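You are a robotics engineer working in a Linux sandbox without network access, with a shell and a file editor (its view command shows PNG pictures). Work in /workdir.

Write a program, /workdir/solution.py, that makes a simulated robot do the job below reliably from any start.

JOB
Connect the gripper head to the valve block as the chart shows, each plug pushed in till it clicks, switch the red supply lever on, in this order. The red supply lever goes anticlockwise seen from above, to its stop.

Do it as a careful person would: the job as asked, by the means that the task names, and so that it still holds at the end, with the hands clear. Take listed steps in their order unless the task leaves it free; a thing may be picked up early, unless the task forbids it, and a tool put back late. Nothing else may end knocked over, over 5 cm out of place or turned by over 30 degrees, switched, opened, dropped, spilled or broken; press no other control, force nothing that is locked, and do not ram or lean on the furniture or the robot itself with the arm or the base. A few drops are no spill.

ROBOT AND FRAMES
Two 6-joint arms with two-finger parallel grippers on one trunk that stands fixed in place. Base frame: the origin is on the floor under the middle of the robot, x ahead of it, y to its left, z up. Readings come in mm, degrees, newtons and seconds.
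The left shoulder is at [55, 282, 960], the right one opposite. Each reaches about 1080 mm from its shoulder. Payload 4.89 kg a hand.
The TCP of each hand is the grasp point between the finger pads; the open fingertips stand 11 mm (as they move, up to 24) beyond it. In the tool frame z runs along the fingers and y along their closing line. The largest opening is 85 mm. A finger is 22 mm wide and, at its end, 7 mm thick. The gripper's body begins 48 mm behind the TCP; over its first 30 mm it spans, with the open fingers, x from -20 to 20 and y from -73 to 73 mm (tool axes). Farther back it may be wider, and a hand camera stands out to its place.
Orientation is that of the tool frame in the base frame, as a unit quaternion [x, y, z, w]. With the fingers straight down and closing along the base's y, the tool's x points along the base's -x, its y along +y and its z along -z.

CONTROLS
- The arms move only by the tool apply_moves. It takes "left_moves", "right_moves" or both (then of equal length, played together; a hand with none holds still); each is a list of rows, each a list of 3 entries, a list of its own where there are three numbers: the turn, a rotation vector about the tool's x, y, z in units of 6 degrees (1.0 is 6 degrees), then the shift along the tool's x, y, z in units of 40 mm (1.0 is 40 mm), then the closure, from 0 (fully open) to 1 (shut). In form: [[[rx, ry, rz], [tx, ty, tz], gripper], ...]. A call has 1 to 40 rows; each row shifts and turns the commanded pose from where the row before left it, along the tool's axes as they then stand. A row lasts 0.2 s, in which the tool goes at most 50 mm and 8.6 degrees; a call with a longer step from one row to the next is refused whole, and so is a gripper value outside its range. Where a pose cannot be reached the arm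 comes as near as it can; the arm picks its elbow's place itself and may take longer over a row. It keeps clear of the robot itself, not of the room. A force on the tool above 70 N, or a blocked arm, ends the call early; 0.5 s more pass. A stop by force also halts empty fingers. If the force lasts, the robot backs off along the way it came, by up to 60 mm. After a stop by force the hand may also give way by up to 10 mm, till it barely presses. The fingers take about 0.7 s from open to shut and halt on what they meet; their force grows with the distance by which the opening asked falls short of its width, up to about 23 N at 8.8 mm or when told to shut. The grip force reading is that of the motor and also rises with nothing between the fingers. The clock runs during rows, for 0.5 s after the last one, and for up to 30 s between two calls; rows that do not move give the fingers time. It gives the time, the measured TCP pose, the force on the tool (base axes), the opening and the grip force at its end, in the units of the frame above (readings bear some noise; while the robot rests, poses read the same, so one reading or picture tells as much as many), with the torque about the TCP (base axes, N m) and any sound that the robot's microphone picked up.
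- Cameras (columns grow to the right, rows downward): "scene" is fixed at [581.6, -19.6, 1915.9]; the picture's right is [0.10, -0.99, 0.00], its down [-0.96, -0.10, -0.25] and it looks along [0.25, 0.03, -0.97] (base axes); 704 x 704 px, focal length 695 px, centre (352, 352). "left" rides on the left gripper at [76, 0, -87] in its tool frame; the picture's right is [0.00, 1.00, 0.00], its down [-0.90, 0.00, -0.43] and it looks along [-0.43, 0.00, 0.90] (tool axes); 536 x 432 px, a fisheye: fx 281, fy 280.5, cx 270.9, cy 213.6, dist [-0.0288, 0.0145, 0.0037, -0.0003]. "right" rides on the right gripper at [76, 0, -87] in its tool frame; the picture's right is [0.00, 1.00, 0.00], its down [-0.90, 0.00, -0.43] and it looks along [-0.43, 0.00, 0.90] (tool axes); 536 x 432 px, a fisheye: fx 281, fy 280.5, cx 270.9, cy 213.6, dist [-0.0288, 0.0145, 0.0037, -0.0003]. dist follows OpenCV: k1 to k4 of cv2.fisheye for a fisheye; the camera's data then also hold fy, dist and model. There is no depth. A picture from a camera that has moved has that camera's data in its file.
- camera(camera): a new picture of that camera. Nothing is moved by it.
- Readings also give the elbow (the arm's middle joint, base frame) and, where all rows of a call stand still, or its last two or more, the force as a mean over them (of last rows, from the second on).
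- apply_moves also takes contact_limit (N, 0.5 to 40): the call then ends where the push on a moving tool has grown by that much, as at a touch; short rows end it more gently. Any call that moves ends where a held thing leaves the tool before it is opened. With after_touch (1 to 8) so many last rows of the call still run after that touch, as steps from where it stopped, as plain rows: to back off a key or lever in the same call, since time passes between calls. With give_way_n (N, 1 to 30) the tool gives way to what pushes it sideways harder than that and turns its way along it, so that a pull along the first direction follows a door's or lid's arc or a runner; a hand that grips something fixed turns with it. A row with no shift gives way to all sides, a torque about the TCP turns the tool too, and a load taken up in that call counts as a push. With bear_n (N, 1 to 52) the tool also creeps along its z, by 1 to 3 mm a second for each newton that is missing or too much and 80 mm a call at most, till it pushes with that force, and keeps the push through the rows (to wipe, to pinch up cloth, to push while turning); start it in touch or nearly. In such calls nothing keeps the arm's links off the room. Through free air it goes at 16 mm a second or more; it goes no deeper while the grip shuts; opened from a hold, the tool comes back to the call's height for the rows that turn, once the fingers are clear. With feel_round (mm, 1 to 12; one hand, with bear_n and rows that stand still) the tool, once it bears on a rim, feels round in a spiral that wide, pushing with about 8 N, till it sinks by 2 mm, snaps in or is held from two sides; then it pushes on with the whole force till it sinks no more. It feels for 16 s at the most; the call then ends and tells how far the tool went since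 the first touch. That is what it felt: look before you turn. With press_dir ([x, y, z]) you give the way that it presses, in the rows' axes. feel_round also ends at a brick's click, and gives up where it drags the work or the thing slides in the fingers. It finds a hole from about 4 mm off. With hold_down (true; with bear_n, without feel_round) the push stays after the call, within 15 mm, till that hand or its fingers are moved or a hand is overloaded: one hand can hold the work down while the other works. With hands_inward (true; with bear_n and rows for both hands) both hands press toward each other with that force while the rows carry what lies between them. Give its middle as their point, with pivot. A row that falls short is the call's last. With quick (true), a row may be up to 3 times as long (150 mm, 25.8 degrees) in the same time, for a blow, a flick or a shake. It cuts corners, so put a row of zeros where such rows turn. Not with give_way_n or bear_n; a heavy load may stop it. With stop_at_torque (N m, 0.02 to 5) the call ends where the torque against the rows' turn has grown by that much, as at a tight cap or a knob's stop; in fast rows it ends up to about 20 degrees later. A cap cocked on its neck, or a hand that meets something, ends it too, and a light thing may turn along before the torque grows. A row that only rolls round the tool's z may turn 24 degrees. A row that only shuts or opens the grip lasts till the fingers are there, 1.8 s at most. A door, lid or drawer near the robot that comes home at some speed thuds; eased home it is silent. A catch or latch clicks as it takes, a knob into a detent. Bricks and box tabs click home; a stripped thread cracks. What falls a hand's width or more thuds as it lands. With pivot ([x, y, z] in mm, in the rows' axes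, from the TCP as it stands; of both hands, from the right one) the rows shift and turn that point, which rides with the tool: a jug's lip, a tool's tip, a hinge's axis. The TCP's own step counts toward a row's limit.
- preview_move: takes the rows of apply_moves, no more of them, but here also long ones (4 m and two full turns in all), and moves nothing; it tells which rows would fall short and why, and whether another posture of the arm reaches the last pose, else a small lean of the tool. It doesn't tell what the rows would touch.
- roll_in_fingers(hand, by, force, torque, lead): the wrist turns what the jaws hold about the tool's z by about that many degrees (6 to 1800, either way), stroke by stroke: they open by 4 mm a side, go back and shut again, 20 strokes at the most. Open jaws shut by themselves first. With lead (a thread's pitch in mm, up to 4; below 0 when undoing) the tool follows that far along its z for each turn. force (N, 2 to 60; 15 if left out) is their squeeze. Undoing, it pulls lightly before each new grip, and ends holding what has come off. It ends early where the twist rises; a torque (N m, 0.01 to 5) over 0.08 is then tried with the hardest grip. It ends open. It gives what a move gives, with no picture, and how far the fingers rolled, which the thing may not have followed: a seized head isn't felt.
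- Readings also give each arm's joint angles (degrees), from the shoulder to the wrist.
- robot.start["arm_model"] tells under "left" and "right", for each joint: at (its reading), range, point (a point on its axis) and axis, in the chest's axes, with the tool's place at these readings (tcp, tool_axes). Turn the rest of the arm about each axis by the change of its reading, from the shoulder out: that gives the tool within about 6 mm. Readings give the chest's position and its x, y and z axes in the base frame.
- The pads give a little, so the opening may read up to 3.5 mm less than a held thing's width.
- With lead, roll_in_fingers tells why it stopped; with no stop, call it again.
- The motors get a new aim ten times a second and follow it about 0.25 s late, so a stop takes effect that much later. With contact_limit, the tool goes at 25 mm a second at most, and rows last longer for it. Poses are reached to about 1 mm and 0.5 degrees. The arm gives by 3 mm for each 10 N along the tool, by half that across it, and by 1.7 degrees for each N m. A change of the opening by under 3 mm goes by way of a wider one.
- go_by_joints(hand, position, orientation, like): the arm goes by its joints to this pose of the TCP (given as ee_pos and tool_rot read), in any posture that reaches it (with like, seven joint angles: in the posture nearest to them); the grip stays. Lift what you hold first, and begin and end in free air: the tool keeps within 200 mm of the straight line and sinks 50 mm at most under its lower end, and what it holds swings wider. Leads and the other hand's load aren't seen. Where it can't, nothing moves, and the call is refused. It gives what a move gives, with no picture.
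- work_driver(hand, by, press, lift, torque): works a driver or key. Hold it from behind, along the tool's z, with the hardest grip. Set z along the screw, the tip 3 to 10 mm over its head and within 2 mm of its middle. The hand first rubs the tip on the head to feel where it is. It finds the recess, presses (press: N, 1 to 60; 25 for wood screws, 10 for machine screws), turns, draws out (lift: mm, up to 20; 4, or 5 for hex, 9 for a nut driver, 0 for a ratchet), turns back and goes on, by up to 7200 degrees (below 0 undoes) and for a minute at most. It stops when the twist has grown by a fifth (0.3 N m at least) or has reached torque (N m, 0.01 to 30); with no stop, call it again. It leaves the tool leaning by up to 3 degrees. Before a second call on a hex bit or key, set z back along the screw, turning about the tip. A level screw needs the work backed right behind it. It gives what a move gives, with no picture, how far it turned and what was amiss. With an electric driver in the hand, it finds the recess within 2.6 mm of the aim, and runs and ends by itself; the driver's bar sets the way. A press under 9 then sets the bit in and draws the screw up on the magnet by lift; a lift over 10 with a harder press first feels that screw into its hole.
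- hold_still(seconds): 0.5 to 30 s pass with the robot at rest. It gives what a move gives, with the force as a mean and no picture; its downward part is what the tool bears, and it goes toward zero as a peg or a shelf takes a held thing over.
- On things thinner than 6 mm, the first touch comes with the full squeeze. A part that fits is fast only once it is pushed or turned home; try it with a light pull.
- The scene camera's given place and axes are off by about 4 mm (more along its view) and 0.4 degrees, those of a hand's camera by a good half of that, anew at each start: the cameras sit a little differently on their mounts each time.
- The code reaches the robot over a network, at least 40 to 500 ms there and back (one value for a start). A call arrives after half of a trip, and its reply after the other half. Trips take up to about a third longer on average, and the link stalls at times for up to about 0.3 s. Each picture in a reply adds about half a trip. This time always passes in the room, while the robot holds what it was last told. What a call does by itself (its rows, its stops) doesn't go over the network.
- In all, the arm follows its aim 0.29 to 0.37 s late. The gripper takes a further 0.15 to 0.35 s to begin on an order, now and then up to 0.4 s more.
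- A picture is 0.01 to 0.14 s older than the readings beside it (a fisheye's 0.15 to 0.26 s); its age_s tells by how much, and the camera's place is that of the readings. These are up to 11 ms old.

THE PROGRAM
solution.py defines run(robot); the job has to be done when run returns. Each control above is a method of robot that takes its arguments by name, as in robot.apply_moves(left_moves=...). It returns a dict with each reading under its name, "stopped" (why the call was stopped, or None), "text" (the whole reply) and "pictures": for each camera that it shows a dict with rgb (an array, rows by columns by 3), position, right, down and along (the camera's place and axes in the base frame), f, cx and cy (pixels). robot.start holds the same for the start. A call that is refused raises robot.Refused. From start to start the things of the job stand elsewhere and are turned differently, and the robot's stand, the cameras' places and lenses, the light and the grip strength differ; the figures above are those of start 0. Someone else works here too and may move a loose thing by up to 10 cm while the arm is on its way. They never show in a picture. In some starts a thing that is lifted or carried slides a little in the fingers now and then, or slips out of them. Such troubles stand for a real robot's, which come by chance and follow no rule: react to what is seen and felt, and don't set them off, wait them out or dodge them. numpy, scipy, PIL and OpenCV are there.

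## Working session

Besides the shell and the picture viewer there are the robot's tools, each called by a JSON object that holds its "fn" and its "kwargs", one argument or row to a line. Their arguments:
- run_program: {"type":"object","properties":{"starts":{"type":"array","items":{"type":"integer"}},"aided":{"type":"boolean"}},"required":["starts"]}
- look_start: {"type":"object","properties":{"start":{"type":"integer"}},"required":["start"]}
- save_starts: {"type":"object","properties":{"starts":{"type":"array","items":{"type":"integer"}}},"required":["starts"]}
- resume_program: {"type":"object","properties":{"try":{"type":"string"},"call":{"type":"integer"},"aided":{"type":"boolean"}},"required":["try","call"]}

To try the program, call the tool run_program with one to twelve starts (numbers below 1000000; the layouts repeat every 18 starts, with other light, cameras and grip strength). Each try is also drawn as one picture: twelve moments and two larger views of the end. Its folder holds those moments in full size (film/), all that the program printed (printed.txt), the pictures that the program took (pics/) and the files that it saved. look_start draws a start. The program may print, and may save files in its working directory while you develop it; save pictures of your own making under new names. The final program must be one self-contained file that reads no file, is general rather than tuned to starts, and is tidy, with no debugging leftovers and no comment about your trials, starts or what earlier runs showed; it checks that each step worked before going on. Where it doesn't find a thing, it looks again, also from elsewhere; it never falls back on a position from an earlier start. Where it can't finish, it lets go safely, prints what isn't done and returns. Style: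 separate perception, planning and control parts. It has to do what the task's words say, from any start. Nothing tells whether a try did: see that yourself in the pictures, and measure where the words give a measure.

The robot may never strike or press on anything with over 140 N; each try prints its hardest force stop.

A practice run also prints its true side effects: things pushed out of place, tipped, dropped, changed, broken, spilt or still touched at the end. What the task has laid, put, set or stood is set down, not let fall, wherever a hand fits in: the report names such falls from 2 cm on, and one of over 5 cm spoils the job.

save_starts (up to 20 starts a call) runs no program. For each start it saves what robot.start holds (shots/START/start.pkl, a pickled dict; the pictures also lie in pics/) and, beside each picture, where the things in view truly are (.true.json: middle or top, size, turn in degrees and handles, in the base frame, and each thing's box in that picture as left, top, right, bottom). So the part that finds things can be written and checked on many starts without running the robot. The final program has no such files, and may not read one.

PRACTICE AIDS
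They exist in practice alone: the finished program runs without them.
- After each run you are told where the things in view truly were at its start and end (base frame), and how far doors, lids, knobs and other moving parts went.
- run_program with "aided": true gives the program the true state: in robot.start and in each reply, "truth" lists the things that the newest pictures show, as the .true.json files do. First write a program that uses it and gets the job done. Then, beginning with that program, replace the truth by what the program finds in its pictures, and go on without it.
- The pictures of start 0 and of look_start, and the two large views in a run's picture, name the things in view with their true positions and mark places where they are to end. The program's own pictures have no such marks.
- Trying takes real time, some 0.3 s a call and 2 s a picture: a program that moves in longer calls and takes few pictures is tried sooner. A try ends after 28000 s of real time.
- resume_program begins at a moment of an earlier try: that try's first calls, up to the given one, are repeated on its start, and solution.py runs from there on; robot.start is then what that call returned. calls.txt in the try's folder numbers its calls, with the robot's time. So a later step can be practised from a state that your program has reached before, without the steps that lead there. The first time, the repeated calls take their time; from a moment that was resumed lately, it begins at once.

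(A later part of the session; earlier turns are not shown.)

View /workdir/tmp/z.png

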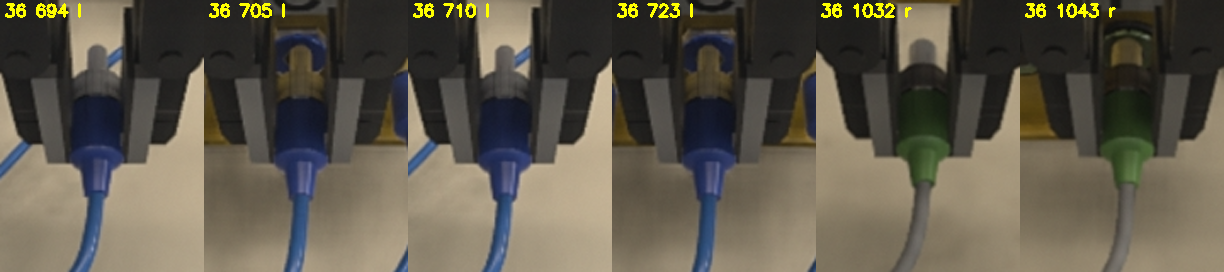

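```bash
cd /workdir && wc -l src/*.py && cat src/40_control.py
```

```text
  228 src/10_geometry.py
   94 src/20_perception.py
   59 src/21_ports.py
  263 src/22_leads.py
  100 src/23_trace.py
  231 src/30_planning.py
  441 src/40_control.py
  402 src/50_job.py
 1818 total


# ======================================================================================
# Control
# ======================================================================================

class Trouble(Exception):
    """A step did not go as planned."""


class Arm:
    """One arm.  Its aim is kept as a position with the yaw and tilt of tool_axes().

    The options in guard go with every move that doesn't set them itself.
    """

    ROW_SECONDS = 0.2
    ROW_TURN = 8.0
    ROWS_PER_CALL = 40
    SWING_ROWS = 6

    def __init__(self, robot, side):
        self.robot, self.side = robot, side
        self.kinematics = Kinematics(robot.start, side)
        self.mount = np.zeros(6)
        self.heard = ""
        self.guard = {}
        self.yaw = 0.0
        self._read(robot.start)
        self._adopt_reading()
        self.closure = 0.0

    def _read(self, reply):
        self.position = np.array(reply[f"{self.side}_ee_pos"], float)
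        self.axes = Rotation.from_quat(reply[f"{self.side}_tool_rot"]).as_matrix()
        self.force = np.array(reply[f"{self.side}_contact_force"], float)
        self.width = float(reply[f"{self.side}_grip_width"])
        self.stopped = reply["stopped"]
        self.heard += " ".join(line for line in reply["text"].splitlines() if line.startswith("heard"))
        CLOCK[0] = reply["time_s"]  #DBG
        if self.stopped: log("   STOP", str(self.stopped)[:110])  #DBG

    def _adopt_reading(self):
        self.aim, self.aim_axes = self.position.copy(), self.axes.copy()
        self.yaw += wrap(bearing(np.cross(self.axes[:, 1], UP)) - self.yaw)
        self.tilt = np.degrees(np.arcsin(self.axes[:, 2] @ heading(self.yaw)))

    def _send(self, rows, **options):
        self._read(self.robot.apply_moves(**{f"{self.side}_moves": rows}, **options))

    def _poses(self, waypoints, speed, steady):
        """One pose a row.  Averaging them over one swing keeps a hanging lead steady."""
        poses = [np.r_[self.aim, self.yaw, self.tilt]]
        for goal in map(np.hstack, waypoints):
            count = max(np.linalg.norm(goal[:3] - poses[-1][:3]) / (speed * self.ROW_SECONDS),
                        np.linalg.norm(goal[3:] - poses[-1][3:]) / (self.ROW_TURN - 1.0), 1.0)
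            poses += list(np.linspace(poses[-1], goal, int(np.ceil(count)) + 1)[1:])
        if steady:
            padded = np.array(poses[:1] * (self.SWING_ROWS - 1) + poses + poses[-1:] * (self.SWING_ROWS - 1))
            poses = [padded[k:k + self.SWING_ROWS].mean(axis=0) for k in range(len(padded) - self.SWING_ROWS + 1)]
        return [np.r_[self.kinematics.nearest(pose[:3], *pose[3:], 2.0), pose[3:]] for pose in poses[1:]]

    def follow(self, waypoints, speed=220.0, settle=0, steady=False, **options):
        """Goes through (position, yaw, tilt) waypoints; False where the move ended early."""
        poses = self._poses(waypoints, speed, steady)
        poses += poses[-1:] * settle
        for first in range(0, len(poses), self.ROWS_PER_CALL):
            rows, passed = [], []
            position, axes = self.aim, self.aim_axes
            for pose in poses[first:first + self.ROWS_PER_CALL]:
                turn = Rotation.from_matrix(axes.T @ tool_axes(*pose[3:])).as_rotvec(degrees=True)
                turn *= min(1.0, self.ROW_TURN / (np.linalg.norm(turn) + 1e-9))
                step = pose[:3] - position
                step *= min(1.0, 49.0 / (np.linalg.norm(step) + 1e-9))
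                rows.append([(turn / 6.0).round(6).tolist(), (axes.T @ step / 40.0).round(6).tolist(), self.closure])
                position, axes = position + step, axes @ Rotation.from_rotvec(turn, degrees=True).as_matrix()
                passed.append(np.r_[position, pose[3:]])
            self._send(rows, **{**self.guard, **options})
            if self.stopped or np.linalg.norm(self.position - position) > 15.0:
                if not self.stopped: log("   ended early:", self.position, position)  #DBG
                self.yaw = min(passed, key=lambda pose: np.linalg.norm(pose[:3] - self.position)
                               + abs(wrap(pose[3] - bearing(np.cross(self.axes[:, 1], UP)))))[3]
                self._adopt_reading()
                return False
            self.aim, self.aim_axes, (self.yaw, self.tilt) = position, axes, passed[-1][3:]
        return True

    def go(self, waypoints, **options):
        if not self.follow(waypoints, **options):
            raise Trouble(f"the {self.side} arm's move ended early: {self.stopped or 'out of reach'}")

    def shift(self, step, **options):
        return self.follow([(self.aim + step, self.yaw, self.tilt)], **options)

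    def trim(self, goal, tolerance, yaw):
        """Takes out what the measured position misses of the goal, beyond a tolerance (along yaw, across, up)."""
        for _ in range(3):
            miss = (goal - self.position) @ turned(yaw)
            if np.all(np.abs(miss) < tolerance):
                break
            self.shift(turned(yaw) @ (miss * (np.abs(miss) > 0.5 * np.asarray(tolerance))), settle=1)

    def aim_fingers(self, width):
        """Sets the opening that the fingers take during the next move."""
        self.closure = float(np.clip(1.0 - width / FULL_OPENING, 0.0, 1.0))

    def open_to(self, width):
        self.aim_fingers(width)
        self._send([[[0.0, 0.0, 0.0], [0.0, 0.0, 0.0], self.closure]])

    @property
    def holding(self):
        return self.closure == 1.0 and self.width > 6.0

    def look(self):
        view = View(self.robot.camera(camera=self.side)["pictures"][self.side]).remounted(self.mount)
        view.tool = (self.position, self.axes)  #DBG
        VIEWS.append((CLOCK[0], self.side, self.width, view))  #DBG
        return view


@dataclass
class Held:
    """A plug in the fingers: its middle in the tool frame, and the hand's tilt at which it is level."""
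    source: Grasp
    middle: np.ndarray
    tilt: float

    @property
    def axes(self):
        return tool_axes(0.0, self.tilt).T

    @property
    def tip(self):
        return self.middle + PLUG_TIP * self.axes[:, 0]


class Hands:
    """Both arms, of which one works at a time, and what they can do with plugs."""

    REST = np.array([330.0, 430.0, 1150.0])
    CLEAR_HEIGHT = 260.0
    TUGS = ((5.0, 0.0, 0.0), (8.0, 50.0, 30.0), (12.0, 20.0, -60.0), (18.0, 50.0, 30.0), (28.0, 20.0, 0.0))
    GAUGE_SPOTS = ((-130.0, 0.0), (-150.0, 25.0), (-150.0, -25.0), (-175.0, 0.0))
    PROBES = tuple(itertools.product((0.0, -2.2, 2.2), (0.0, -2.4, 2.4, -4.8, 4.8)))

    def __init__(self, robot):
        self.arms = {side: Arm(robot, side) for side in SIDES}
        self.arm = None
        self.bench = None
        self.held = None

    def way_to(self, position, yaw, tilt):
        """Waypoints to a pose, by way of a height that clears the blocks."""
        arm, safe = self.arm, self.bench.table_z + SAFE_HEIGHT
        way = [(position, yaw, tilt)]
        if position[2] < safe:
            way.insert(0, (np.r_[position[:2], safe], yaw, tilt))
        if arm.aim[2] < safe:
            way.insert(0, (np.r_[arm.aim[:2], safe], arm.yaw, arm.tilt))
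        return way

    def travel(self, position, yaw, tilt):
        self.arm.go(self.way_to(position, yaw, tilt), settle=1)

    def rest(self):
        """Takes the arm at work up and out of the way, as far as it gets."""
        if self.arm:
            arm, spot = self.arm, self.REST * [1.0, SIDES[self.arm.side], 1.0]
            height = max(arm.aim[2], self.bench.table_z + SAFE_HEIGHT) if self.bench else arm.aim[2]
            if not arm.follow([(np.r_[arm.aim[:2], height], arm.yaw, arm.tilt), (spot, 0.0, 0.0)], settle=1):
                arm.follow([(spot, 0.0, 0.0)], settle=1)
            self.arm = None

    def use(self, side):
        if self.arm is not self.arms[side]:
            self.rest()
            self.arm = self.arms[side]

    def view_from(self, side, spot, yaw=0.0, tilt=0.0, direct=False):
        """A picture with the open hand at a place in the bench frame, or as near as it gets."""
        self.use(side)
        yaw += self.bench.yaw
        position = self.arm.kinematics.nearest(self.bench.world(spot), yaw, tilt, 8.0)
        self.arm.aim_fingers(FULL_OPENING)
        if direct:
            self.arm.go([(position, yaw, tilt)], settle=1)
        else:
            self.travel(position, yaw, tilt)
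        return self.arm.look()

    def let_go(self):
        """Opens the fingers a little and draws them up, gently, in case a cable has caught on them."""
        arm, top = self.arm, self.bench.table_z + self.CLEAR_HEIGHT
        self.held, arm.guard = None, {}
        arm.open_to(max(arm.width, 14.0) + 10.0 if arm.width < 30.0 else arm.width)
        for tug, opening, twist in self.TUGS:
            if arm.aim[2] > top - 1.0 or arm.shift((top - arm.aim[2]) * UP, speed=25.0, contact_limit=tug) or not arm.stopped:
                return
            log("   snagged at", self.bench.local(arm.position), arm.force)  #DBG
            room = arm.aim[2] - self.bench.table_z - SAFE_HEIGHT
            if room > 0.0:
                arm.aim_fingers(opening)
                arm.follow([(arm.aim - min(room, 40.0) * UP, arm.yaw + twist, arm.tilt)], speed=40.0)

    def lower_onto(self, grasp):
        arm = self.arm
        arm.go([(grasp.position + height * UP, grasp.yaw, grasp.tilt) for height in (25.0, 16.0)], speed=120.0, settle=1)
        log("   above", arm.position - arm.aim, Rotation.from_matrix(arm.axes.T @ arm.aim_axes).as_rotvec(degrees=True))  #DBG
        arm.shift(grasp.position - arm.position, speed=20.0, contact_limit=8.0)
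        log("   lowered", self.bench.local(arm.position) - self.bench.local(grasp.position), arm.force, arm.stopped)  #DBG
        if arm.position[2] > grasp.position[2] + 4.5:
            raise Trouble("the fingers met something above the table")
        if not arm.stopped:
            arm.trim(grasp.position, [2.0, 2.5, 0.8], grasp.yaw)

    def grip(self, grasp):
        """From above a plug, takes hold of it."""
        arm = self.arm
        arm.aim_fingers(grasp.opening)
        self.lower_onto(grasp)
        arm.open_to(0.0)
        log("   shut", arm.width, arm.force)  #DBG
        if not 11.5 < arm.width < 15.5:
            raise Trouble(f"the fingers shut to {arm.width:.0f} mm, which is not a plug's width")
        offset = self.bench.world(grasp.plug.centre) - arm.position
        offset -= (offset @ arm.axes[:, 1]) * arm.axes[:, 1]
        self.held = Held(grasp, arm.axes.T @ offset, grasp.tilt)

    def take(self, grasp, tug):
        """From above a plug, picks it up.  Where a tug is given, so hard a pull on the plug ends a move."""
        arm = self.arm
        self.grip(grasp)
        arm.guard = {"contact_limit": tug} if tug else {}
        arm.go([(arm.aim + 45.0 * UP, arm.yaw, arm.tilt)], speed=80.0)
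        self.check_grip()

    def pull_out(self, plug, tug):
        """Takes hold of a plug in its port and draws it out; False where that takes more than a tug."""
        arm, bench = self.arm, self.bench
        grasp = Grasp(arm.side, plug, bench.world(plug.centre + grip_offset(10.0) - 3.0 * UP), bench.yaw, 10.0, 0.0, 0.0)
        arm.aim_fingers(grasp.opening)
        self.travel(grasp.position + HOVER * UP, grasp.yaw, grasp.tilt)
        self.grip(grasp)
        free = arm.shift(-30.0 * heading(bench.yaw), speed=12.0, contact_limit=tug)
        log("   pulled", free, self.depth(), arm.force @ turned(bench.yaw), arm.heard)  #DBG
        arm.heard = ""
        return free

    def check_grip(self):
        if not self.arm.holding:
            raise Trouble("the plug has slipped out of the fingers")

    def see_held(self, with_pin):
        self.check_grip()
        arm, held = self.arm, self.held
        return seat_in_hand(arm.look(), held.source.plug.kind, arm.position + arm.axes @ held.middle, arm.axes @ held.axes, with_pin)

    def gauge(self, name):
        """Measures how the plug sits in the fingers, against the bare table before a port."""
        arm, held, seats = self.arm, self.held, []
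        for ahead, left in self.GAUGE_SPOTS:
            spot = self.place_for(held.middle, [ahead, PORT_Y[name] + left, 60.0], 0.0)
            way = [(spot + 50.0 * UP, self.bench.yaw, 0.0)] * (not seats) + [(spot, self.bench.yaw, 0.0)]
            arm.go(way, speed=130.0, settle=1)
            seats.append(self.see_held(with_pin=True))
            log("   gauge", seats[-1] and (seats[-1].shift[:2], round(seats[-1].pitch, 1), round(seats[-1].doubt, 3)), arm.width)  #DBG
            if seats[-1] and seats[-1].doubt < 0.025:
                break
        seat = min(filter(None, seats), key=lambda seat: seat.doubt, default=None)
        if seat and seat.doubt > 0.06:
            seat = self.see_held(with_pin=False)
        if not seat:
            raise Trouble("the plug can't be made out in the fingers")
        held.middle = held.middle + held.axes @ seat.shift
        held.tilt -= seat.pitch
        slide = (held.middle @ held.axes + grip_offset(held.tilt))[0]
        if not (-6.0 < slide < 9.0 and -14.0 < held.tilt < 52.0):
            raise Trouble("the plug has slid too far in the fingers")

    def lift_free(self, over, hang_pose, **options):
        """Raises the held lead over a bench point, till it hangs clear of the table."""
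        arm, bench = self.arm, self.bench
        yaw, tilt = hang_pose[1:]
        high = arm.kinematics.nearest(bench.world([min(over[0], 120.0), np.clip(over[1], -330.0, 330.0), HANG_HEIGHT]), yaw, 35.0, 10.0)
        lean = next(t for t in (tilt, tilt + 10.0, 35.0) if t >= 35.0 or arm.kinematics.reaches(high, yaw, t))
        low = np.r_[arm.aim[:2], max(arm.aim[2], bench.table_z + SAFE_HEIGHT)]
        arm.go([(low, arm.yaw, arm.tilt), (high, yaw, lean)], speed=140.0, steady=True, **options)
        arm.guard = {}

    def lay(self, hang_pose, towards):
        """Lays the hanging plug down, on an arc towards a port that keeps the cable from buckling."""
        arm, bench = self.arm, self.bench
        position, yaw, tilt = hang_pose
        start, end = bench.local(position) * [1.0, 1.0, 0.0], np.array([-55.0, PORT_Y[towards], 0.0])
        way, span = heading(bearing(end - start)), min(np.linalg.norm(end - start), 280.0)
        arc = [(bench.world(start + along * way + (20.0 + np.sqrt((LEAD_LENGTH + 20.0 - 0.22 * along) ** 2 - along ** 2)) * UP), yaw, tilt)
               for along in np.linspace(0.0, 0.93 * span, 7)]
        arm.go([hang_pose, (arc[0][0] + 10.0 * UP, yaw, tilt)], speed=120.0, steady=True, settle=15)
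        arm.go(arc + [(bench.world(start + span * way + 220.0 * UP), bench.yaw, 0.0)], speed=60.0, steady=True, settle=2)

    def place_for(self, point, spot, tilt):
        """Where the TCP is when a point of the tool frame is at a bench point and the hand faces the ports."""
        return self.bench.world(spot) - tool_axes(self.bench.yaw, tilt) @ point

    def depth(self):
        """How far the held plug's tip is past the ports' mouths."""
        return self.bench.local(self.arm.position + self.arm.axes @ self.held.tip)[0]

    def insert(self, name):
        """Carries the held plug to a port, pushes it in and lets go; False where it wasn't heard or felt to go home."""
        arm = self.arm
        for _ in range(3):
            self.gauge(name)
            if self.feel_in(name):
                return self.leave_in(name)
            arm.go([(arm.aim - (self.depth() + 25.0) * heading(self.bench.yaw), arm.yaw, arm.tilt)], speed=25.0)
        raise Trouble(f"the plug doesn't go into port {name}")

    def feel_in(self, name):
        """Feels for the port with the plug's tip, and pushes it in; True once it is in.

        The camera can't tell how far along its line of sight the tip is.  A tip that meets
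        the face later than expected is nearer to the camera, so higher, and is aimed lower.
        """
        arm, bench, held = self.arm, self.bench, self.held
        forward = heading(bench.yaw)

        def at(depth, left, up, tilt):
            return self.place_for(held.tip, [depth, PORT_Y[name] + left, PORT_Z + up], tilt)

        tilts = np.clip(held.tilt, 0.0, 42.0) + np.arange(0.0, 13.0, 3.0)
        tilt = next((t for t in tilts if arm.kinematics.reaches(at(SEATED_DEPTH + 5.0, 0, 0, t), bench.yaw, t, 4.0)), tilts[-1])
        arm.go([(at(-45.0, 0, 14.0, tilt), bench.yaw, tilt), (at(-16.0, 0, 0, tilt), bench.yaw, tilt)], speed=110.0)
        probes, face, drift = list(self.PROBES), 0.0, np.zeros(3)
        for _ in range(9):
            left, up = min(probes, key=lambda probe: np.hypot(1.25 * probe[0], probe[1] + 0.8 * face))
            probes.remove((left, up))
            goal = at(face - 6.0, left, up, tilt)
            arm.go([(goal + drift, bench.yaw, tilt)], speed=40.0, settle=1)
            arm.trim(goal, [1.5, 0.5, 0.5], bench.yaw)
            drift = arm.aim - goal
            arm.shift((face + 4.0 - self.depth()) * forward, speed=9.0, settle=2, contact_limit=8.0)
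            log("   probe", left, up, "tip", bench.local(arm.position + arm.axes @ held.tip) - [0, PORT_Y[name], PORT_Z], arm.force @ turned(bench.yaw), "tilt %.0f" % tilt)  #DBG
            self.check_grip()
            if self.depth() > face + 2.0:
                return self.push_home(name, face)
            face = np.clip(self.depth(), -6.0, 5.5)
            arm.shift((face - 4.0 - self.depth()) * forward, speed=30.0)
        return False

    def push_home(self, name, face):
        """Pushes the plug in from the port's mouth; True where it has clicked or is at least half way in."""
        arm, bench, held = self.arm, self.bench, self.held
        goal = self.place_for(held.middle, [face + SEATED_DEPTH + 4.5 - PLUG_TIP, PORT_Y[name], PORT_Z - 0.8 * face], arm.tilt)
        step = (goal - arm.position) @ turned(bench.yaw) * [1.0, 0.0, 0.7]
        arm.heard = ""
        if arm.shift(turned(bench.yaw) @ step, speed=8.0, settle=2, contact_limit=24.0) and "snap" not in arm.heard:
            log("   further from %.1f" % self.depth(), arm.force @ turned(bench.yaw))  #DBG
            arm.shift(3.0 * heading(bench.yaw), speed=8.0, settle=2, contact_limit=12.0)
        log("   pushed depth %.1f" % self.depth(), arm.force @ turned(bench.yaw), arm.heard)  #DBG
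        if "snap" in arm.heard:
            return True
        seat = self.see_held(with_pin=False)
        log("   seen", seat and seat.shift, self.depth())  #DBG
        return seat is not None and self.depth() + seat.shift[0] > face + 6.0

    def leave_in(self, name):
        """Lets go of a plug in its port, and shoves it home unless it has clicked; True where it is home."""
        arm = self.arm
        self.held, arm.guard = None, {}
        arm.follow([(arm.position - 1.0 * heading(self.bench.yaw), arm.yaw, arm.tilt)], speed=30.0)
        if "snap" in arm.heard:
            self.let_go()
            return True
        arm.open_to(24.0)
        return self.shove(name)

    def shove(self, name):
        """Pushes a plug that sits in its port on its shoulder, with the fingers round its tail; True where it is home."""
        arm, bench = self.arm, self.bench
        c, s = np.cos(np.radians(arm.tilt)), np.sin(np.radians(arm.tilt))
        corner = np.array([FINGER_REACH * s + FINGER_HALF_WIDTH * c, 0.0, FINGER_HALF_WIDTH * s - FINGER_REACH * c])
        shoulder = np.array([BODY_REAR - SEATED_DEPTH, PORT_Y[name], PORT_Z - 4.0])
        start = bench.world(shoulder - corner - [12.0, 0.0, 0.0])
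        home = arm.follow([(start, bench.yaw, arm.tilt)], speed=25.0, settle=1, contact_limit=8.0)
        if home:
            arm.trim(start, [2.0, 0.7, 0.7], bench.yaw)
            arm.open_to(8.0)
            arm.heard = ""
            arm.shift(20.0 * heading(bench.yaw), speed=8.0, settle=2, contact_limit=24.0)
            short = (shoulder - corner - bench.local(arm.position))[0]
            log("   shoved", short, arm.force @ turned(bench.yaw), arm.heard)  #DBG
            borne = arm.stopped or arm.force @ heading(bench.yaw) < -12.0
            home = "snap" in arm.heard or (borne and abs(short) < 2.0)
            arm.shift(-6.0 * heading(bench.yaw), speed=30.0)
        self.let_go()
        return home

    def set_down(self, spot, yaw):
        """Lays the held plug on the table at a bench point, or short of it where its cable holds it back."""
        arm, tilt = self.arm, np.clip(self.held.tilt, 0.0, 40.0)
        position = self.bench.world(spot) - tool_axes(yaw, tilt) @ self.held.middle
        arm.follow(self.way_to(position + 18.0 * UP, yaw, tilt), speed=25.0, contact_limit=10.0)
        arm.shift((position[2] + 0.5 - arm.aim[2]) * UP, speed=15.0, contact_limit=5.0)
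        self.let_go()

    def put_back(self):
        """Lays the held plug down where it was taken from."""
        arm, grasp = self.arm, self.held.source
        arm.follow([(grasp.position + height * UP, grasp.yaw, grasp.tilt) for height in (45.0, 1.0)], speed=25.0, contact_limit=8.0)
        self.let_go()

    def drag_cable(self, grasp, way, tug):
        """From above a cable, pinches it and draws it through bench points, till it takes more than a tug."""
        arm, bench = self.arm, self.bench
        self.lower_onto(grasp)
        arm.shift(-4.0 * UP, speed=6.0, contact_limit=2.5)
        arm.open_to(0.0)
        log("   pinched", arm.width, arm.force)  #DBG
        if arm.width < 1.2:
            raise Trouble("the fingers missed the cable")
        start, offset = arm.aim, arm.aim - bench.world(grasp.plug.centre)
        if not arm.follow([(bench.world(spot) + offset, arm.yaw, arm.tilt) for spot in way], speed=25.0, contact_limit=tug):
            passed = np.linspace(start, np.r_[arm.aim[:2], start[2]], 11)[:9]
            end = [start, *passed[box_distance(bench.local(passed), FIXED_BOXES) > 80.0]][-1]
            arm.follow([(spot, arm.yaw, arm.tilt) for spot in (np.r_[end[:2], arm.aim[2]], end + 18.0 * UP)], speed=25.0, contact_limit=7.0)
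        self.let_go()

    def push_lever(self, stroke, tilt):
        """Pushes the handle round with the shut fingers, the last stretch slowly till its stop is felt."""
        arm, yaw = self.arm, self.bench.yaw
        arm.aim_fingers(0.0)
        self.travel(stroke[0] + 22.0 * UP, yaw, tilt)
        arm.go([(stroke[0], yaw, tilt)], speed=15.0, contact_limit=6.0)
        if arm.follow([(spot, yaw, tilt) for spot in stroke[1:-5]], speed=15.0, contact_limit=20.0):
            log("   lever", self.bench.local(arm.position), arm.force @ turned(yaw), arm.heard)  #DBG
            arm.follow([(spot, yaw, tilt) for spot in stroke[-5:]], speed=5.0, settle=2, contact_limit=12.0)
        log("   lever", self.bench.local(arm.position), arm.force @ turned(yaw), arm.heard)  #DBG
        back = arm.position - 5.0 * heading(yaw + 90.0)
        arm.go([(back, yaw, tilt), (back + 60.0 * UP, yaw, tilt)], speed=60.0)
```

```bash
cd /workdir && cat src/50_job.py
```

```text
# ======================================================================================
# The job
# ======================================================================================

class Job:
    MAX_TROUBLES, MAX_STEPS = 30, 90
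    PORT_VIEWS = [((-100, 110, 140), 0, 32), ((-70, 130, 110), -28, 15), ((-75, 40, 110), 25, 30), ((-45, 80, 85), 0, 10)]
    CHART_VIEWS = [((20, 0, 350), 0, 62), ((-30, 0, 370), 0, 60), ((20, 60, 330), -12, 68)]
    LAYS = ((3.0, 0.0), (3.5, 25.0), (4.0, -25.0), (5.0, 0.0), (6.0, 45.0), (7.0, -45.0))
    FLANK, FRONT, REAR, CORNER = (0, 290, 290), (-60, 90, 270), (130, 200, 260), (-110, 280, 300)

    def __init__(self, robot):
        self.robot = robot
        self.hands = Hands(robot)
        self.table = Table()
        self.bench = self.planner = self.pairs = None
        self.seated = set()
        self.loose_end = (np.zeros(3), 0)
        self.other_end = np.zeros(3)
        self.drags = self.misses = self.retakes = 0
        self.lever_on = False

    # ---- looking ----

    def mirrored(self, side, spot):
        return np.array(spot, float) * [1.0, SIDES[side], 1.0]

    def take_in(self, view, middle=None, half=330.0, step=1.5):
        middle = self.bench.local(view.position) + 60.0 * heading(self.hands.arm.yaw - self.bench.yaw) if middle is None else middle
        top = TopView(view, self.bench, middle, half, step, self.hands.arm.width, FIXED_BOXES + seated_boxes(self.seated))
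        return top, self.table.update(top)

    def sidestep(self):
        """A shift of the viewpoints, another one after each trouble."""
        return 40.0 * heading(137.0 * self.misses) - 30.0 * UP if self.misses else np.zeros(3)

    def survey(self, side, spots):
        for spot in spots:
            self.take_in(self.hands.view_from(side, self.mirrored(side, spot) + self.sidestep()))

    def sides(self):
        """Both sides, the one at work first."""
        return sorted(SIDES, key=lambda side: self.hands.arms[side] is not self.hands.arm)

    def mate(self, port):
        return next(other for pair in self.pairs if port in pair for other in pair if other != port)

    def untouched(self):
        return [pair for pair in self.pairs if self.seated.isdisjoint(pair)]

    def find_fixture(self):
        hands = self.hands
        views = [View(picture) for picture in self.robot.start["pictures"].values()]
        for side in ("right", "left"):
            hands.use(side)
        bench = find_bench(views)
        for side, yaw in itertools.product(SIDES, (0.0, 40.0, -40.0)):
            if not bench:
                hands.use(side)
                hands.arm.go([(self.mirrored(side, (520, 120, 1200)), yaw, 15.0)], settle=1)
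                views = views[-1:] + [hands.arm.look(), View(self.robot.camera(camera="scene")["pictures"]["scene"])]
                bench = find_bench(views[::-1])
        if not bench:
            raise Trouble("the valve block and the gripper head aren't in sight")
        hands.bench = bench

    def measure_fixture(self):
        """Fixes the fixture's place and the cameras' mounts from close views of the ports."""
        hands, overviews, close_ups = self.hands, [], []
        for arm in hands.arms.values():
            arm.mount = np.zeros(6)
        for side in self.sides():
            overviews += [(side, hands.view_from(side, self.mirrored(side, spot))) for spot in (self.FLANK, self.FRONT)]
            hands.bench = find_bench([view for _, view in overviews], hands.bench) or hands.bench
            log("bench", hands.bench)  #DBG
            close_ups += [(side, hands.view_from(side, self.mirrored(side, spot), SIDES[side] * yaw, tilt, direct=True))
                          for spot, yaw, tilt in self.PORT_VIEWS]
        fit = calibrate(hands.bench, close_ups)
        if not fit:
            raise Trouble("the ports can't be made out")
        self.bench = hands.bench = fit[0]
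        for side, arm in hands.arms.items():
            arm.mount = fit[1][side]
        for side, view in overviews:
            view = view.remounted(fit[1][side])
            self.table.update(TopView(view, self.bench, self.bench.local(view.position) + [60.0, 0.0, 0.0], 330.0, 1.5))
        self.planner = Planner(self.bench, self.table, {side: arm.kinematics for side, arm in hands.arms.items()})

    def study_chart(self):
        for side, (spot, yaw, tilt) in itertools.product(self.sides(), self.CHART_VIEWS):
            self.pairs = read_chart(self.hands.view_from(side, spot, yaw, tilt), self.bench)
            if self.pairs:
                print("The chart says:", ", ".join("-".join(pair) for pair in self.pairs))
                return
        raise Trouble("the chart can't be read")

    def find_loose_end(self, port):
        """The free plug of the lead that is seated in a port, or None where it can't be told from other plugs."""
        expected, since = self.loose_end
        kind, tail = PORT_KIND[port], seated_tail(port)
        over = lambda point: (np.clip(point[0], -130.0, 0.0) + 40.0, point[1], 270.0)
        looks = [(self.sides()[0], over((2 * expected + tail) / 3))]
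        looks += [(side, self.mirrored(side, spot)) for side in sorted(SIDES, key=lambda s: -SIDES[s] * expected[1])
                  for spot in ((-130, 100, 300), self.CORNER, self.REAR)]
        candidates, alone = [], all(PORT_KIND[pair[0]] != kind for pair in self.untouched())
        for side, spot in looks:
            top, found = self.take_in(self.hands.view_from(side, spot + self.sidestep()))
            found = [plug for plug in found if plug.kind == kind]
            for plug in (plug for plug in found if np.linalg.norm(plug.centre - tail) < LEAD_LENGTH + 10.0):
                ends = [(top.apparent(tail), 0.0)] + [(other.along(PLUG_TAIL), other.yaw) for other in found if other is not plug]
                links = trace(top, plug, ends)[1] > 0.75
                score = ((plug.since > since) + np.exp(-np.sum((plug.centre - expected) ** 2) / 110.0 ** 2)
                         + 1.2 * links[0] - 1.2 * links[1:].any())
                log("   candidate", plug.centre, "%.0f" % plug.yaw, plug.since > since, links, "%.2f" % score)  #DBG
                candidates.append((score, plug))
            score, plug = max(candidates, key=lambda candidate: candidate[0], default=(0.0, None))
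            if score > (0.5 if alone else 1.4):
                return plug
        return None

    def find_lead(self, pairs):
        """Looks round the table till a lead for one of the pairs is easy to take; gives the best grasp or None."""
        kinds = {PORT_KIND[pair[0]] for pair in pairs}

        def urgency(sides):
            return max((exposure(p) for p in self.table.plugs if p.kind in kinds and side_of(p.centre) in sides), default=-1.0)

        near, far = sorted(self.sides(), key=lambda side: -round(3.0 * urgency([side])))
        for side, spots in ((near, ()), (near, (self.FRONT, self.FLANK)), (far, (self.FRONT, self.FLANK)),
                            (far, (self.REAR, self.CORNER)), (near, (self.REAR, self.CORNER))):
            self.survey(side, spots)
            grasp = self.planner.first_grasp(pairs, self.seated, self.sides()[0])
            good = grasp and grasp.cost < 4.0 + 4.0 * exposure(grasp.plug) and (spots or exposure(grasp.plug) > urgency(SIDES) - 0.3)
            if good or sum(plug.kind in kinds for plug in self.table.fresh()) >= 2 * len(pairs):
                break
        return grasp

    def look_over(self, spot):
        viewpoint = np.array([np.clip(spot[0], -150.0, 90.0) + 20.0, spot[1], 250.0]) + self.sidestep()
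        return self.take_in(self.hands.view_from(side_of(spot), viewpoint))[0]

    def plugs_in_ports(self, side):
        """The plugs that show in the ports of the block on one side, by port name."""
        view = self.hands.view_from(side, self.mirrored(side, (-20, 110, 150)), 0.0, 10.0)
        top = TopView(view, self.bench, self.mirrored(side, (-20, 110, 0)), 130.0, 0.8, z=PORT_Z)
        plugs = {name: top.fit_plug(PORT_KIND[name], seated_tail(name) + [16.0, 0.0, 0.0], [0.0]) for name in BLOCK_PORTS[side]}
        log("   ports", *["%s %.1f %.1f %.0f %.2f;" % (n, *(p.centre - [-SEATED_DEPTH, PORT_Y[n], 0])[:2], p.yaw, p.misfit) for n, p in plugs.items()])  #DBG
        return {name: plug for name, plug in plugs.items() if plug.misfit < 0.2 and abs(plug.centre[1] - PORT_Y[name]) < 4.0}

    def is_empty(self, port):
        view = self.hands.view_from(side_of(seated_tail(port)), (-75.0, PORT_Y[port], 110.0), 0.0, 20.0)
        return bool(find_holes(view, Colours(view), self.bench, 2.5, [port]))

    # ---- working ----

    def tug(self):
        """The hardest pull on a lead that may be caught on others; a little more after each trouble."""
        return min(8.0 + 1.5 * self.misses, 20.0)

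    def pick(self, grasp, buried=False):
        """Looks at the plug from just above it, and takes it; gently where it may catch on other cables."""
        hands, planner, aimed = self.hands, self.planner, grasp.plug
        hands.use(grasp.side)
        hands.arm.aim_fingers(grasp.opening)
        hands.travel(planner.hover(grasp), grasp.yaw, grasp.tilt)
        view = hands.arm.look()
        found = self.take_in(view, aimed.centre, 110.0, 0.8)[1]
        if not any(plug.matches(aimed) for plug in found):
            found = TopView(view, self.bench, aimed.centre, 50.0, 0.8, hands.arm.width, boxes=()).plugs()
        plug = next((plug for plug in found if plug.matches(aimed)), None)
        exact = plug and planner.refit(grasp, plug, self.seated)
        log("   hover", plug and (plug.centre - aimed.centre, round(plug.yaw - aimed.yaw), round(plug.misfit, 2)), exact and (round(exact.cost, 1), exact.twist))  #DBG
        planner.setbacks.append(grasp)
        if not exact:
            raise Trouble("the plug doesn't lie as it seemed to")
        self.table.disturb()
        log("   crowding %.2f" % self.table.crowding(plug))  #DBG
        may_catch = self.seated and (buried or self.table.crowding(plug) > 0.06)
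        hands.take(exact, self.tug() if may_catch else None)
        planner.setbacks.pop()
        self.table.take_off(plug)

    def draw_out(self, plug, rival):
        """Pulls a loose plug aside by its cable, unless that is no easier than the rival grasp on the plug."""
        hands, planner = self.hands, self.planner
        outside = np.copysign(310.0, plug.centre[1])
        for spot in (plug.along(-70.0), (60.0, outside), (-100.0, outside)):
            course = trace(self.look_over(spot), plug, length=250.0)[0]
            grasp = planner.cable_grasp(plug.kind, course, self.seated)
            if grasp or rival:
                break
        if not grasp or (rival and rival.cost < grasp.cost + 2.0):
            return False
        way = planner.drag_way(grasp.plug.centre, plug, planner.spot_aside(plug))
        log("DRAG", grasp.side, grasp.plug.centre, "yaw %.0f tilt %.0f cost %.1f to" % (grasp.plug.yaw, grasp.tilt, grasp.cost), way[-1])  #DBG
        self.drags += 1
        planner.setbacks.append(grasp)
        hands.use(grasp.side)
        hands.arm.aim_fingers(20.0)
        hands.travel(planner.hover(grasp), grasp.yaw, grasp.tilt)
        self.table.disturb()
        hands.drag_cable(grasp, way, tug=7.0)
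        return True

    def lay_out(self, over, **lift):
        """Lifts the held lead over a point and lays its far plug down, over again till that lies easy to take.

        Gives the port that the held plug is to go into.
        """
        hands, planner, since = self.hands, self.planner, self.table.clock
        grasp, tried = hands.held.source, []
        for limit, swing in self.LAYS:
            landing = planner.landing(grasp, self.untouched(), self.seated, swing, tried)
            if not landing:
                continue
            hands.lift_free(over, landing.pose, **lift)
            self.other_end, second = landing.spot, self.mate(landing.port)
            hands.lay(landing.pose, landing.port)
            found = self.take_in(hands.arm.look())[1]
            plug = min((plug for plug in found if plug.kind == grasp.plug.kind and plug.since > since),
                       key=lambda plug: np.linalg.norm(plug.centre - landing.spot), default=None)
            onward = plug and planner.second_grasp(plug, second, self.seated, grasp.side)
            log("   laid", landing.spot, plug and (plug.centre - landing.spot, round(plug.yaw)), onward and round(onward.cost, 1), "for", landing.port)  #DBG
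            if onward and onward.cost + planner.risk(onward, landing.port, second, self.seated) < limit + 0.5 * self.misses:
                self.other_end, self.loose_end = plug.centre, (plug.centre, since)
                return landing.port
            tried.append(landing.spot)
            over, lift = landing.spot, {"contact_limit": self.tug()} if self.seated else {}
            if plug:
                self.table.take_off(plug)
        raise Trouble("the lead's far plug doesn't come to lie where it can be taken")

    def begin_lead(self, pairs):
        """Takes a loose lead and seats one of its plugs."""
        grasp = self.find_lead(pairs)
        if not grasp or grasp.cost > 8.0 + 4.0 * self.drags:
            wanted = [plug for plug in self.table.fresh() if any(plug.kind == PORT_KIND[pair[0]] for pair in pairs)]
            wanted.sort(key=lambda plug: plug.centre[0] + 60.0 * self.planner.failures_at(plug.along(-50.0), 60.0))
            if any(self.draw_out(plug, grasp) for plug in ([grasp.plug] if grasp else wanted)):
                return
            if not grasp:
                self.planner.setbacks.clear()
                raise Trouble("the loose leads can't be reached" if wanted else "no loose lead is in sight")
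        log("LEAD", "x", grasp.side, grasp.plug.centre, "yaw %.0f tilt %.0f twist %.0f cost %.1f" % (grasp.plug.yaw, grasp.tilt, grasp.twist, grasp.cost), "plugs", len(self.table.fresh()))  #DBG
        self.other_end = grasp.plug.along(-150.0)
        self.pick(grasp, buried=exposure(grasp.plug) > 0.2)
        self.plug_into(self.lay_out(grasp.plug.centre))

    def begin_anew(self, port, free_end):
        """Unplugs a half connected lead, to lay its free end down in a better place."""
        hands = self.hands
        log("RETAKE", port)  #DBG
        self.retakes += 1
        self.make_sure(port)
        hands.use(side_of(seated_tail(port)))
        if not hands.pull_out(Plug(PORT_KIND[port], seated_tail(port) - [PLUG_TAIL, 0.0, 0.0], 0.0), tug=22.0):
            hands.leave_in(port)
            raise Trouble(f"the plug in port {port} doesn't come out")
        self.seated.discard(port)
        self.table.disturb()
        if free_end:
            self.table.take_off(free_end)
        self.other_end = self.loose_end[0]
        self.plug_into(self.lay_out((-150.0, (PORT_Y[port] + self.other_end[1]) / 2.0), contact_limit=self.tug()))

    def finish_lead(self, first, second):
        """Seats the free plug of the lead that hangs from the first port."""
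        plug = self.find_loose_end(first)
        grasp = plug and self.planner.second_grasp(plug, second, self.seated, self.hands.arm.side)
        if plug:
            self.loose_end = (plug.centre, self.loose_end[1])
        if not grasp or grasp.cost > 5.0 + 2.0 * self.retakes:
            return self.begin_anew(first, plug)
        log("END ", second, grasp.side, grasp.plug.centre, "yaw %.0f tilt %.0f twist %.0f cost %.1f" % (grasp.plug.yaw, grasp.tilt, grasp.twist, grasp.cost))  #DBG
        self.other_end = np.array([-60.0, PORT_Y[first], PLUG_RADIUS])
        self.pick(grasp)
        self.loose_end = (np.array([-70.0, PORT_Y[second], PLUG_RADIUS]), self.table.clock)
        if not self.planner.can_insert(grasp.side, second, grasp.tilt):
            return self.put_aside()
        self.plug_into(second)
        self.retakes = 0

    def plug_into(self, port):
        if not self.hands.insert(port):
            self.make_sure(port)
        self.seated.add(port)
        self.drags = self.misses = 0
        print(f"Port {port}: the plug is home.")

    def make_sure(self, port):
        """Looks at a plug that may not be home in its port, and sets it in anew where it stands out."""
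        for _ in range(3):
            plug = self.plugs_in_ports(side_of(seated_tail(port))).get(port)
            if plug and plug.centre[0] > -SEATED_DEPTH - 2.0 or not plug and not self.is_empty(port):
                break
            self.seated.discard(port)
            if self.mate(port) in self.seated:
                self.other_end = np.array([-60.0, PORT_Y[self.mate(port)], PLUG_RADIUS])
                self.loose_end = (np.array([-70.0, PORT_Y[port], PLUG_RADIUS]), self.table.clock)
            if not plug:
                raise Trouble(f"port {port} is empty")
            set_in = self.hands.insert if self.hands.pull_out(plug, tug=10.0) else self.hands.leave_in
            if set_in(port):
                break
        else:
            raise Trouble(f"the plug in port {port} doesn't click")
        self.seated.add(port)

    def put_aside(self):
        """Lays the held plug down before the blocks, its cable drawn along them to its other end."""
        spot, yaw = self.planner.resting_place(self.hands.arm.side, self.hands.held.tilt, self.other_end, self.seated)
        self.hands.set_down(spot, yaw)
        self.loose_end = (spot, self.table.clock)

    def recover(self):
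        """Empties the hand and takes it away from the work."""
        hands = self.hands
        try:
            if hands.held and hands.arm.holding and hands.arm.guard and hands.arm.stopped:
                self.planner.setbacks.append(hands.held.source)
                self.loose_end = (hands.held.source.plug.centre, self.table.clock)
                hands.put_back()
            elif hands.held and hands.arm.holding:
                self.put_aside()
        except Trouble as trouble:
            print("Trouble:", trouble)
        if hands.arm and hands.bench:
            hands.let_go()

    def check_ports(self):
        """Looks whether every plug still sits fully in its port, and sees to any that doesn't."""
        hands = self.hands
        for side in self.sides():
            plugs = self.plugs_in_ports(side)
            flush = np.median([-SEATED_DEPTH] + [plug.centre[0] for plug in plugs.values()])
            for port in BLOCK_PORTS[side]:
                if port in plugs and plugs[port].centre[0] > flush - 1.1:
                    continue
                if port in plugs:
                    hands.arm.aim_fingers(24.0)
                    hands.travel(self.bench.world(seated_tail(port) + [-20.0, 0.0, 60.0]), self.bench.yaw, 10.0)
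                if port not in plugs or not hands.shove(port):
                    self.make_sure(port)

    def switch_on(self):
        hands = self.hands
        side, tilt = next((side, tilt) for tilt in (0.0, 10.0, 20.0, 30.0) for side in self.sides()
                          if all(hands.arms[side].kinematics.reaches(spot + 30.0 * UP, self.bench.yaw, tilt)
                                 for spot in self.planner.lever_stroke(-90.0, tilt)))
        over = LEVER_PIVOT + [30.0, 0.0, 110.0]
        angle = lever_angle(hands.view_from(side, over, 0.0, tilt), self.bench)
        log("lever at", angle)  #DBG
        if angle is None:
            raise Trouble("the lever isn't in sight")
        if angle < -3.0:
            hands.push_lever(self.planner.lever_stroke(angle, tilt), tilt)
            angle = lever_angle(hands.view_from(side, over, 0.0, tilt), self.bench)
        log("lever at", angle)  #DBG
        if angle is None or angle < -3.0:
            raise Trouble("the lever hasn't reached its stop")
        self.lever_on = True

    def step(self):
        if not self.hands.bench:
            self.find_fixture()
        elif not self.planner:
            self.measure_fixture()
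        elif not self.pairs:
            self.study_chart()
        else:
            half = [(a, b) for pair in self.pairs for a, b in (pair, pair[::-1]) if a in self.seated and b not in self.seated]
            if half:
                self.finish_lead(*half[0])
            elif self.untouched():
                self.begin_lead(self.untouched())
            else:
                self.check_ports()
                self.switch_on()

    def run(self):
        troubles = 0
        for _ in range(self.MAX_STEPS):
            if self.lever_on or troubles >= self.MAX_TROUBLES:
                break
            try:
                self.step()
            except (Trouble, self.robot.Refused) as trouble:
                print("Trouble:", trouble)
                troubles += 1
                self.misses += 1
                self.recover()
        self.hands.rest()
        if self.lever_on:
            print("Done: all leads are connected and the supply is on.")
        else:
            print("Not done: ports", " ".join(sorted(set(PORT_Y) - self.seated)) or "(none)", "are empty and the supply is off.")


def run(robot):
    Job(robot).run()
```

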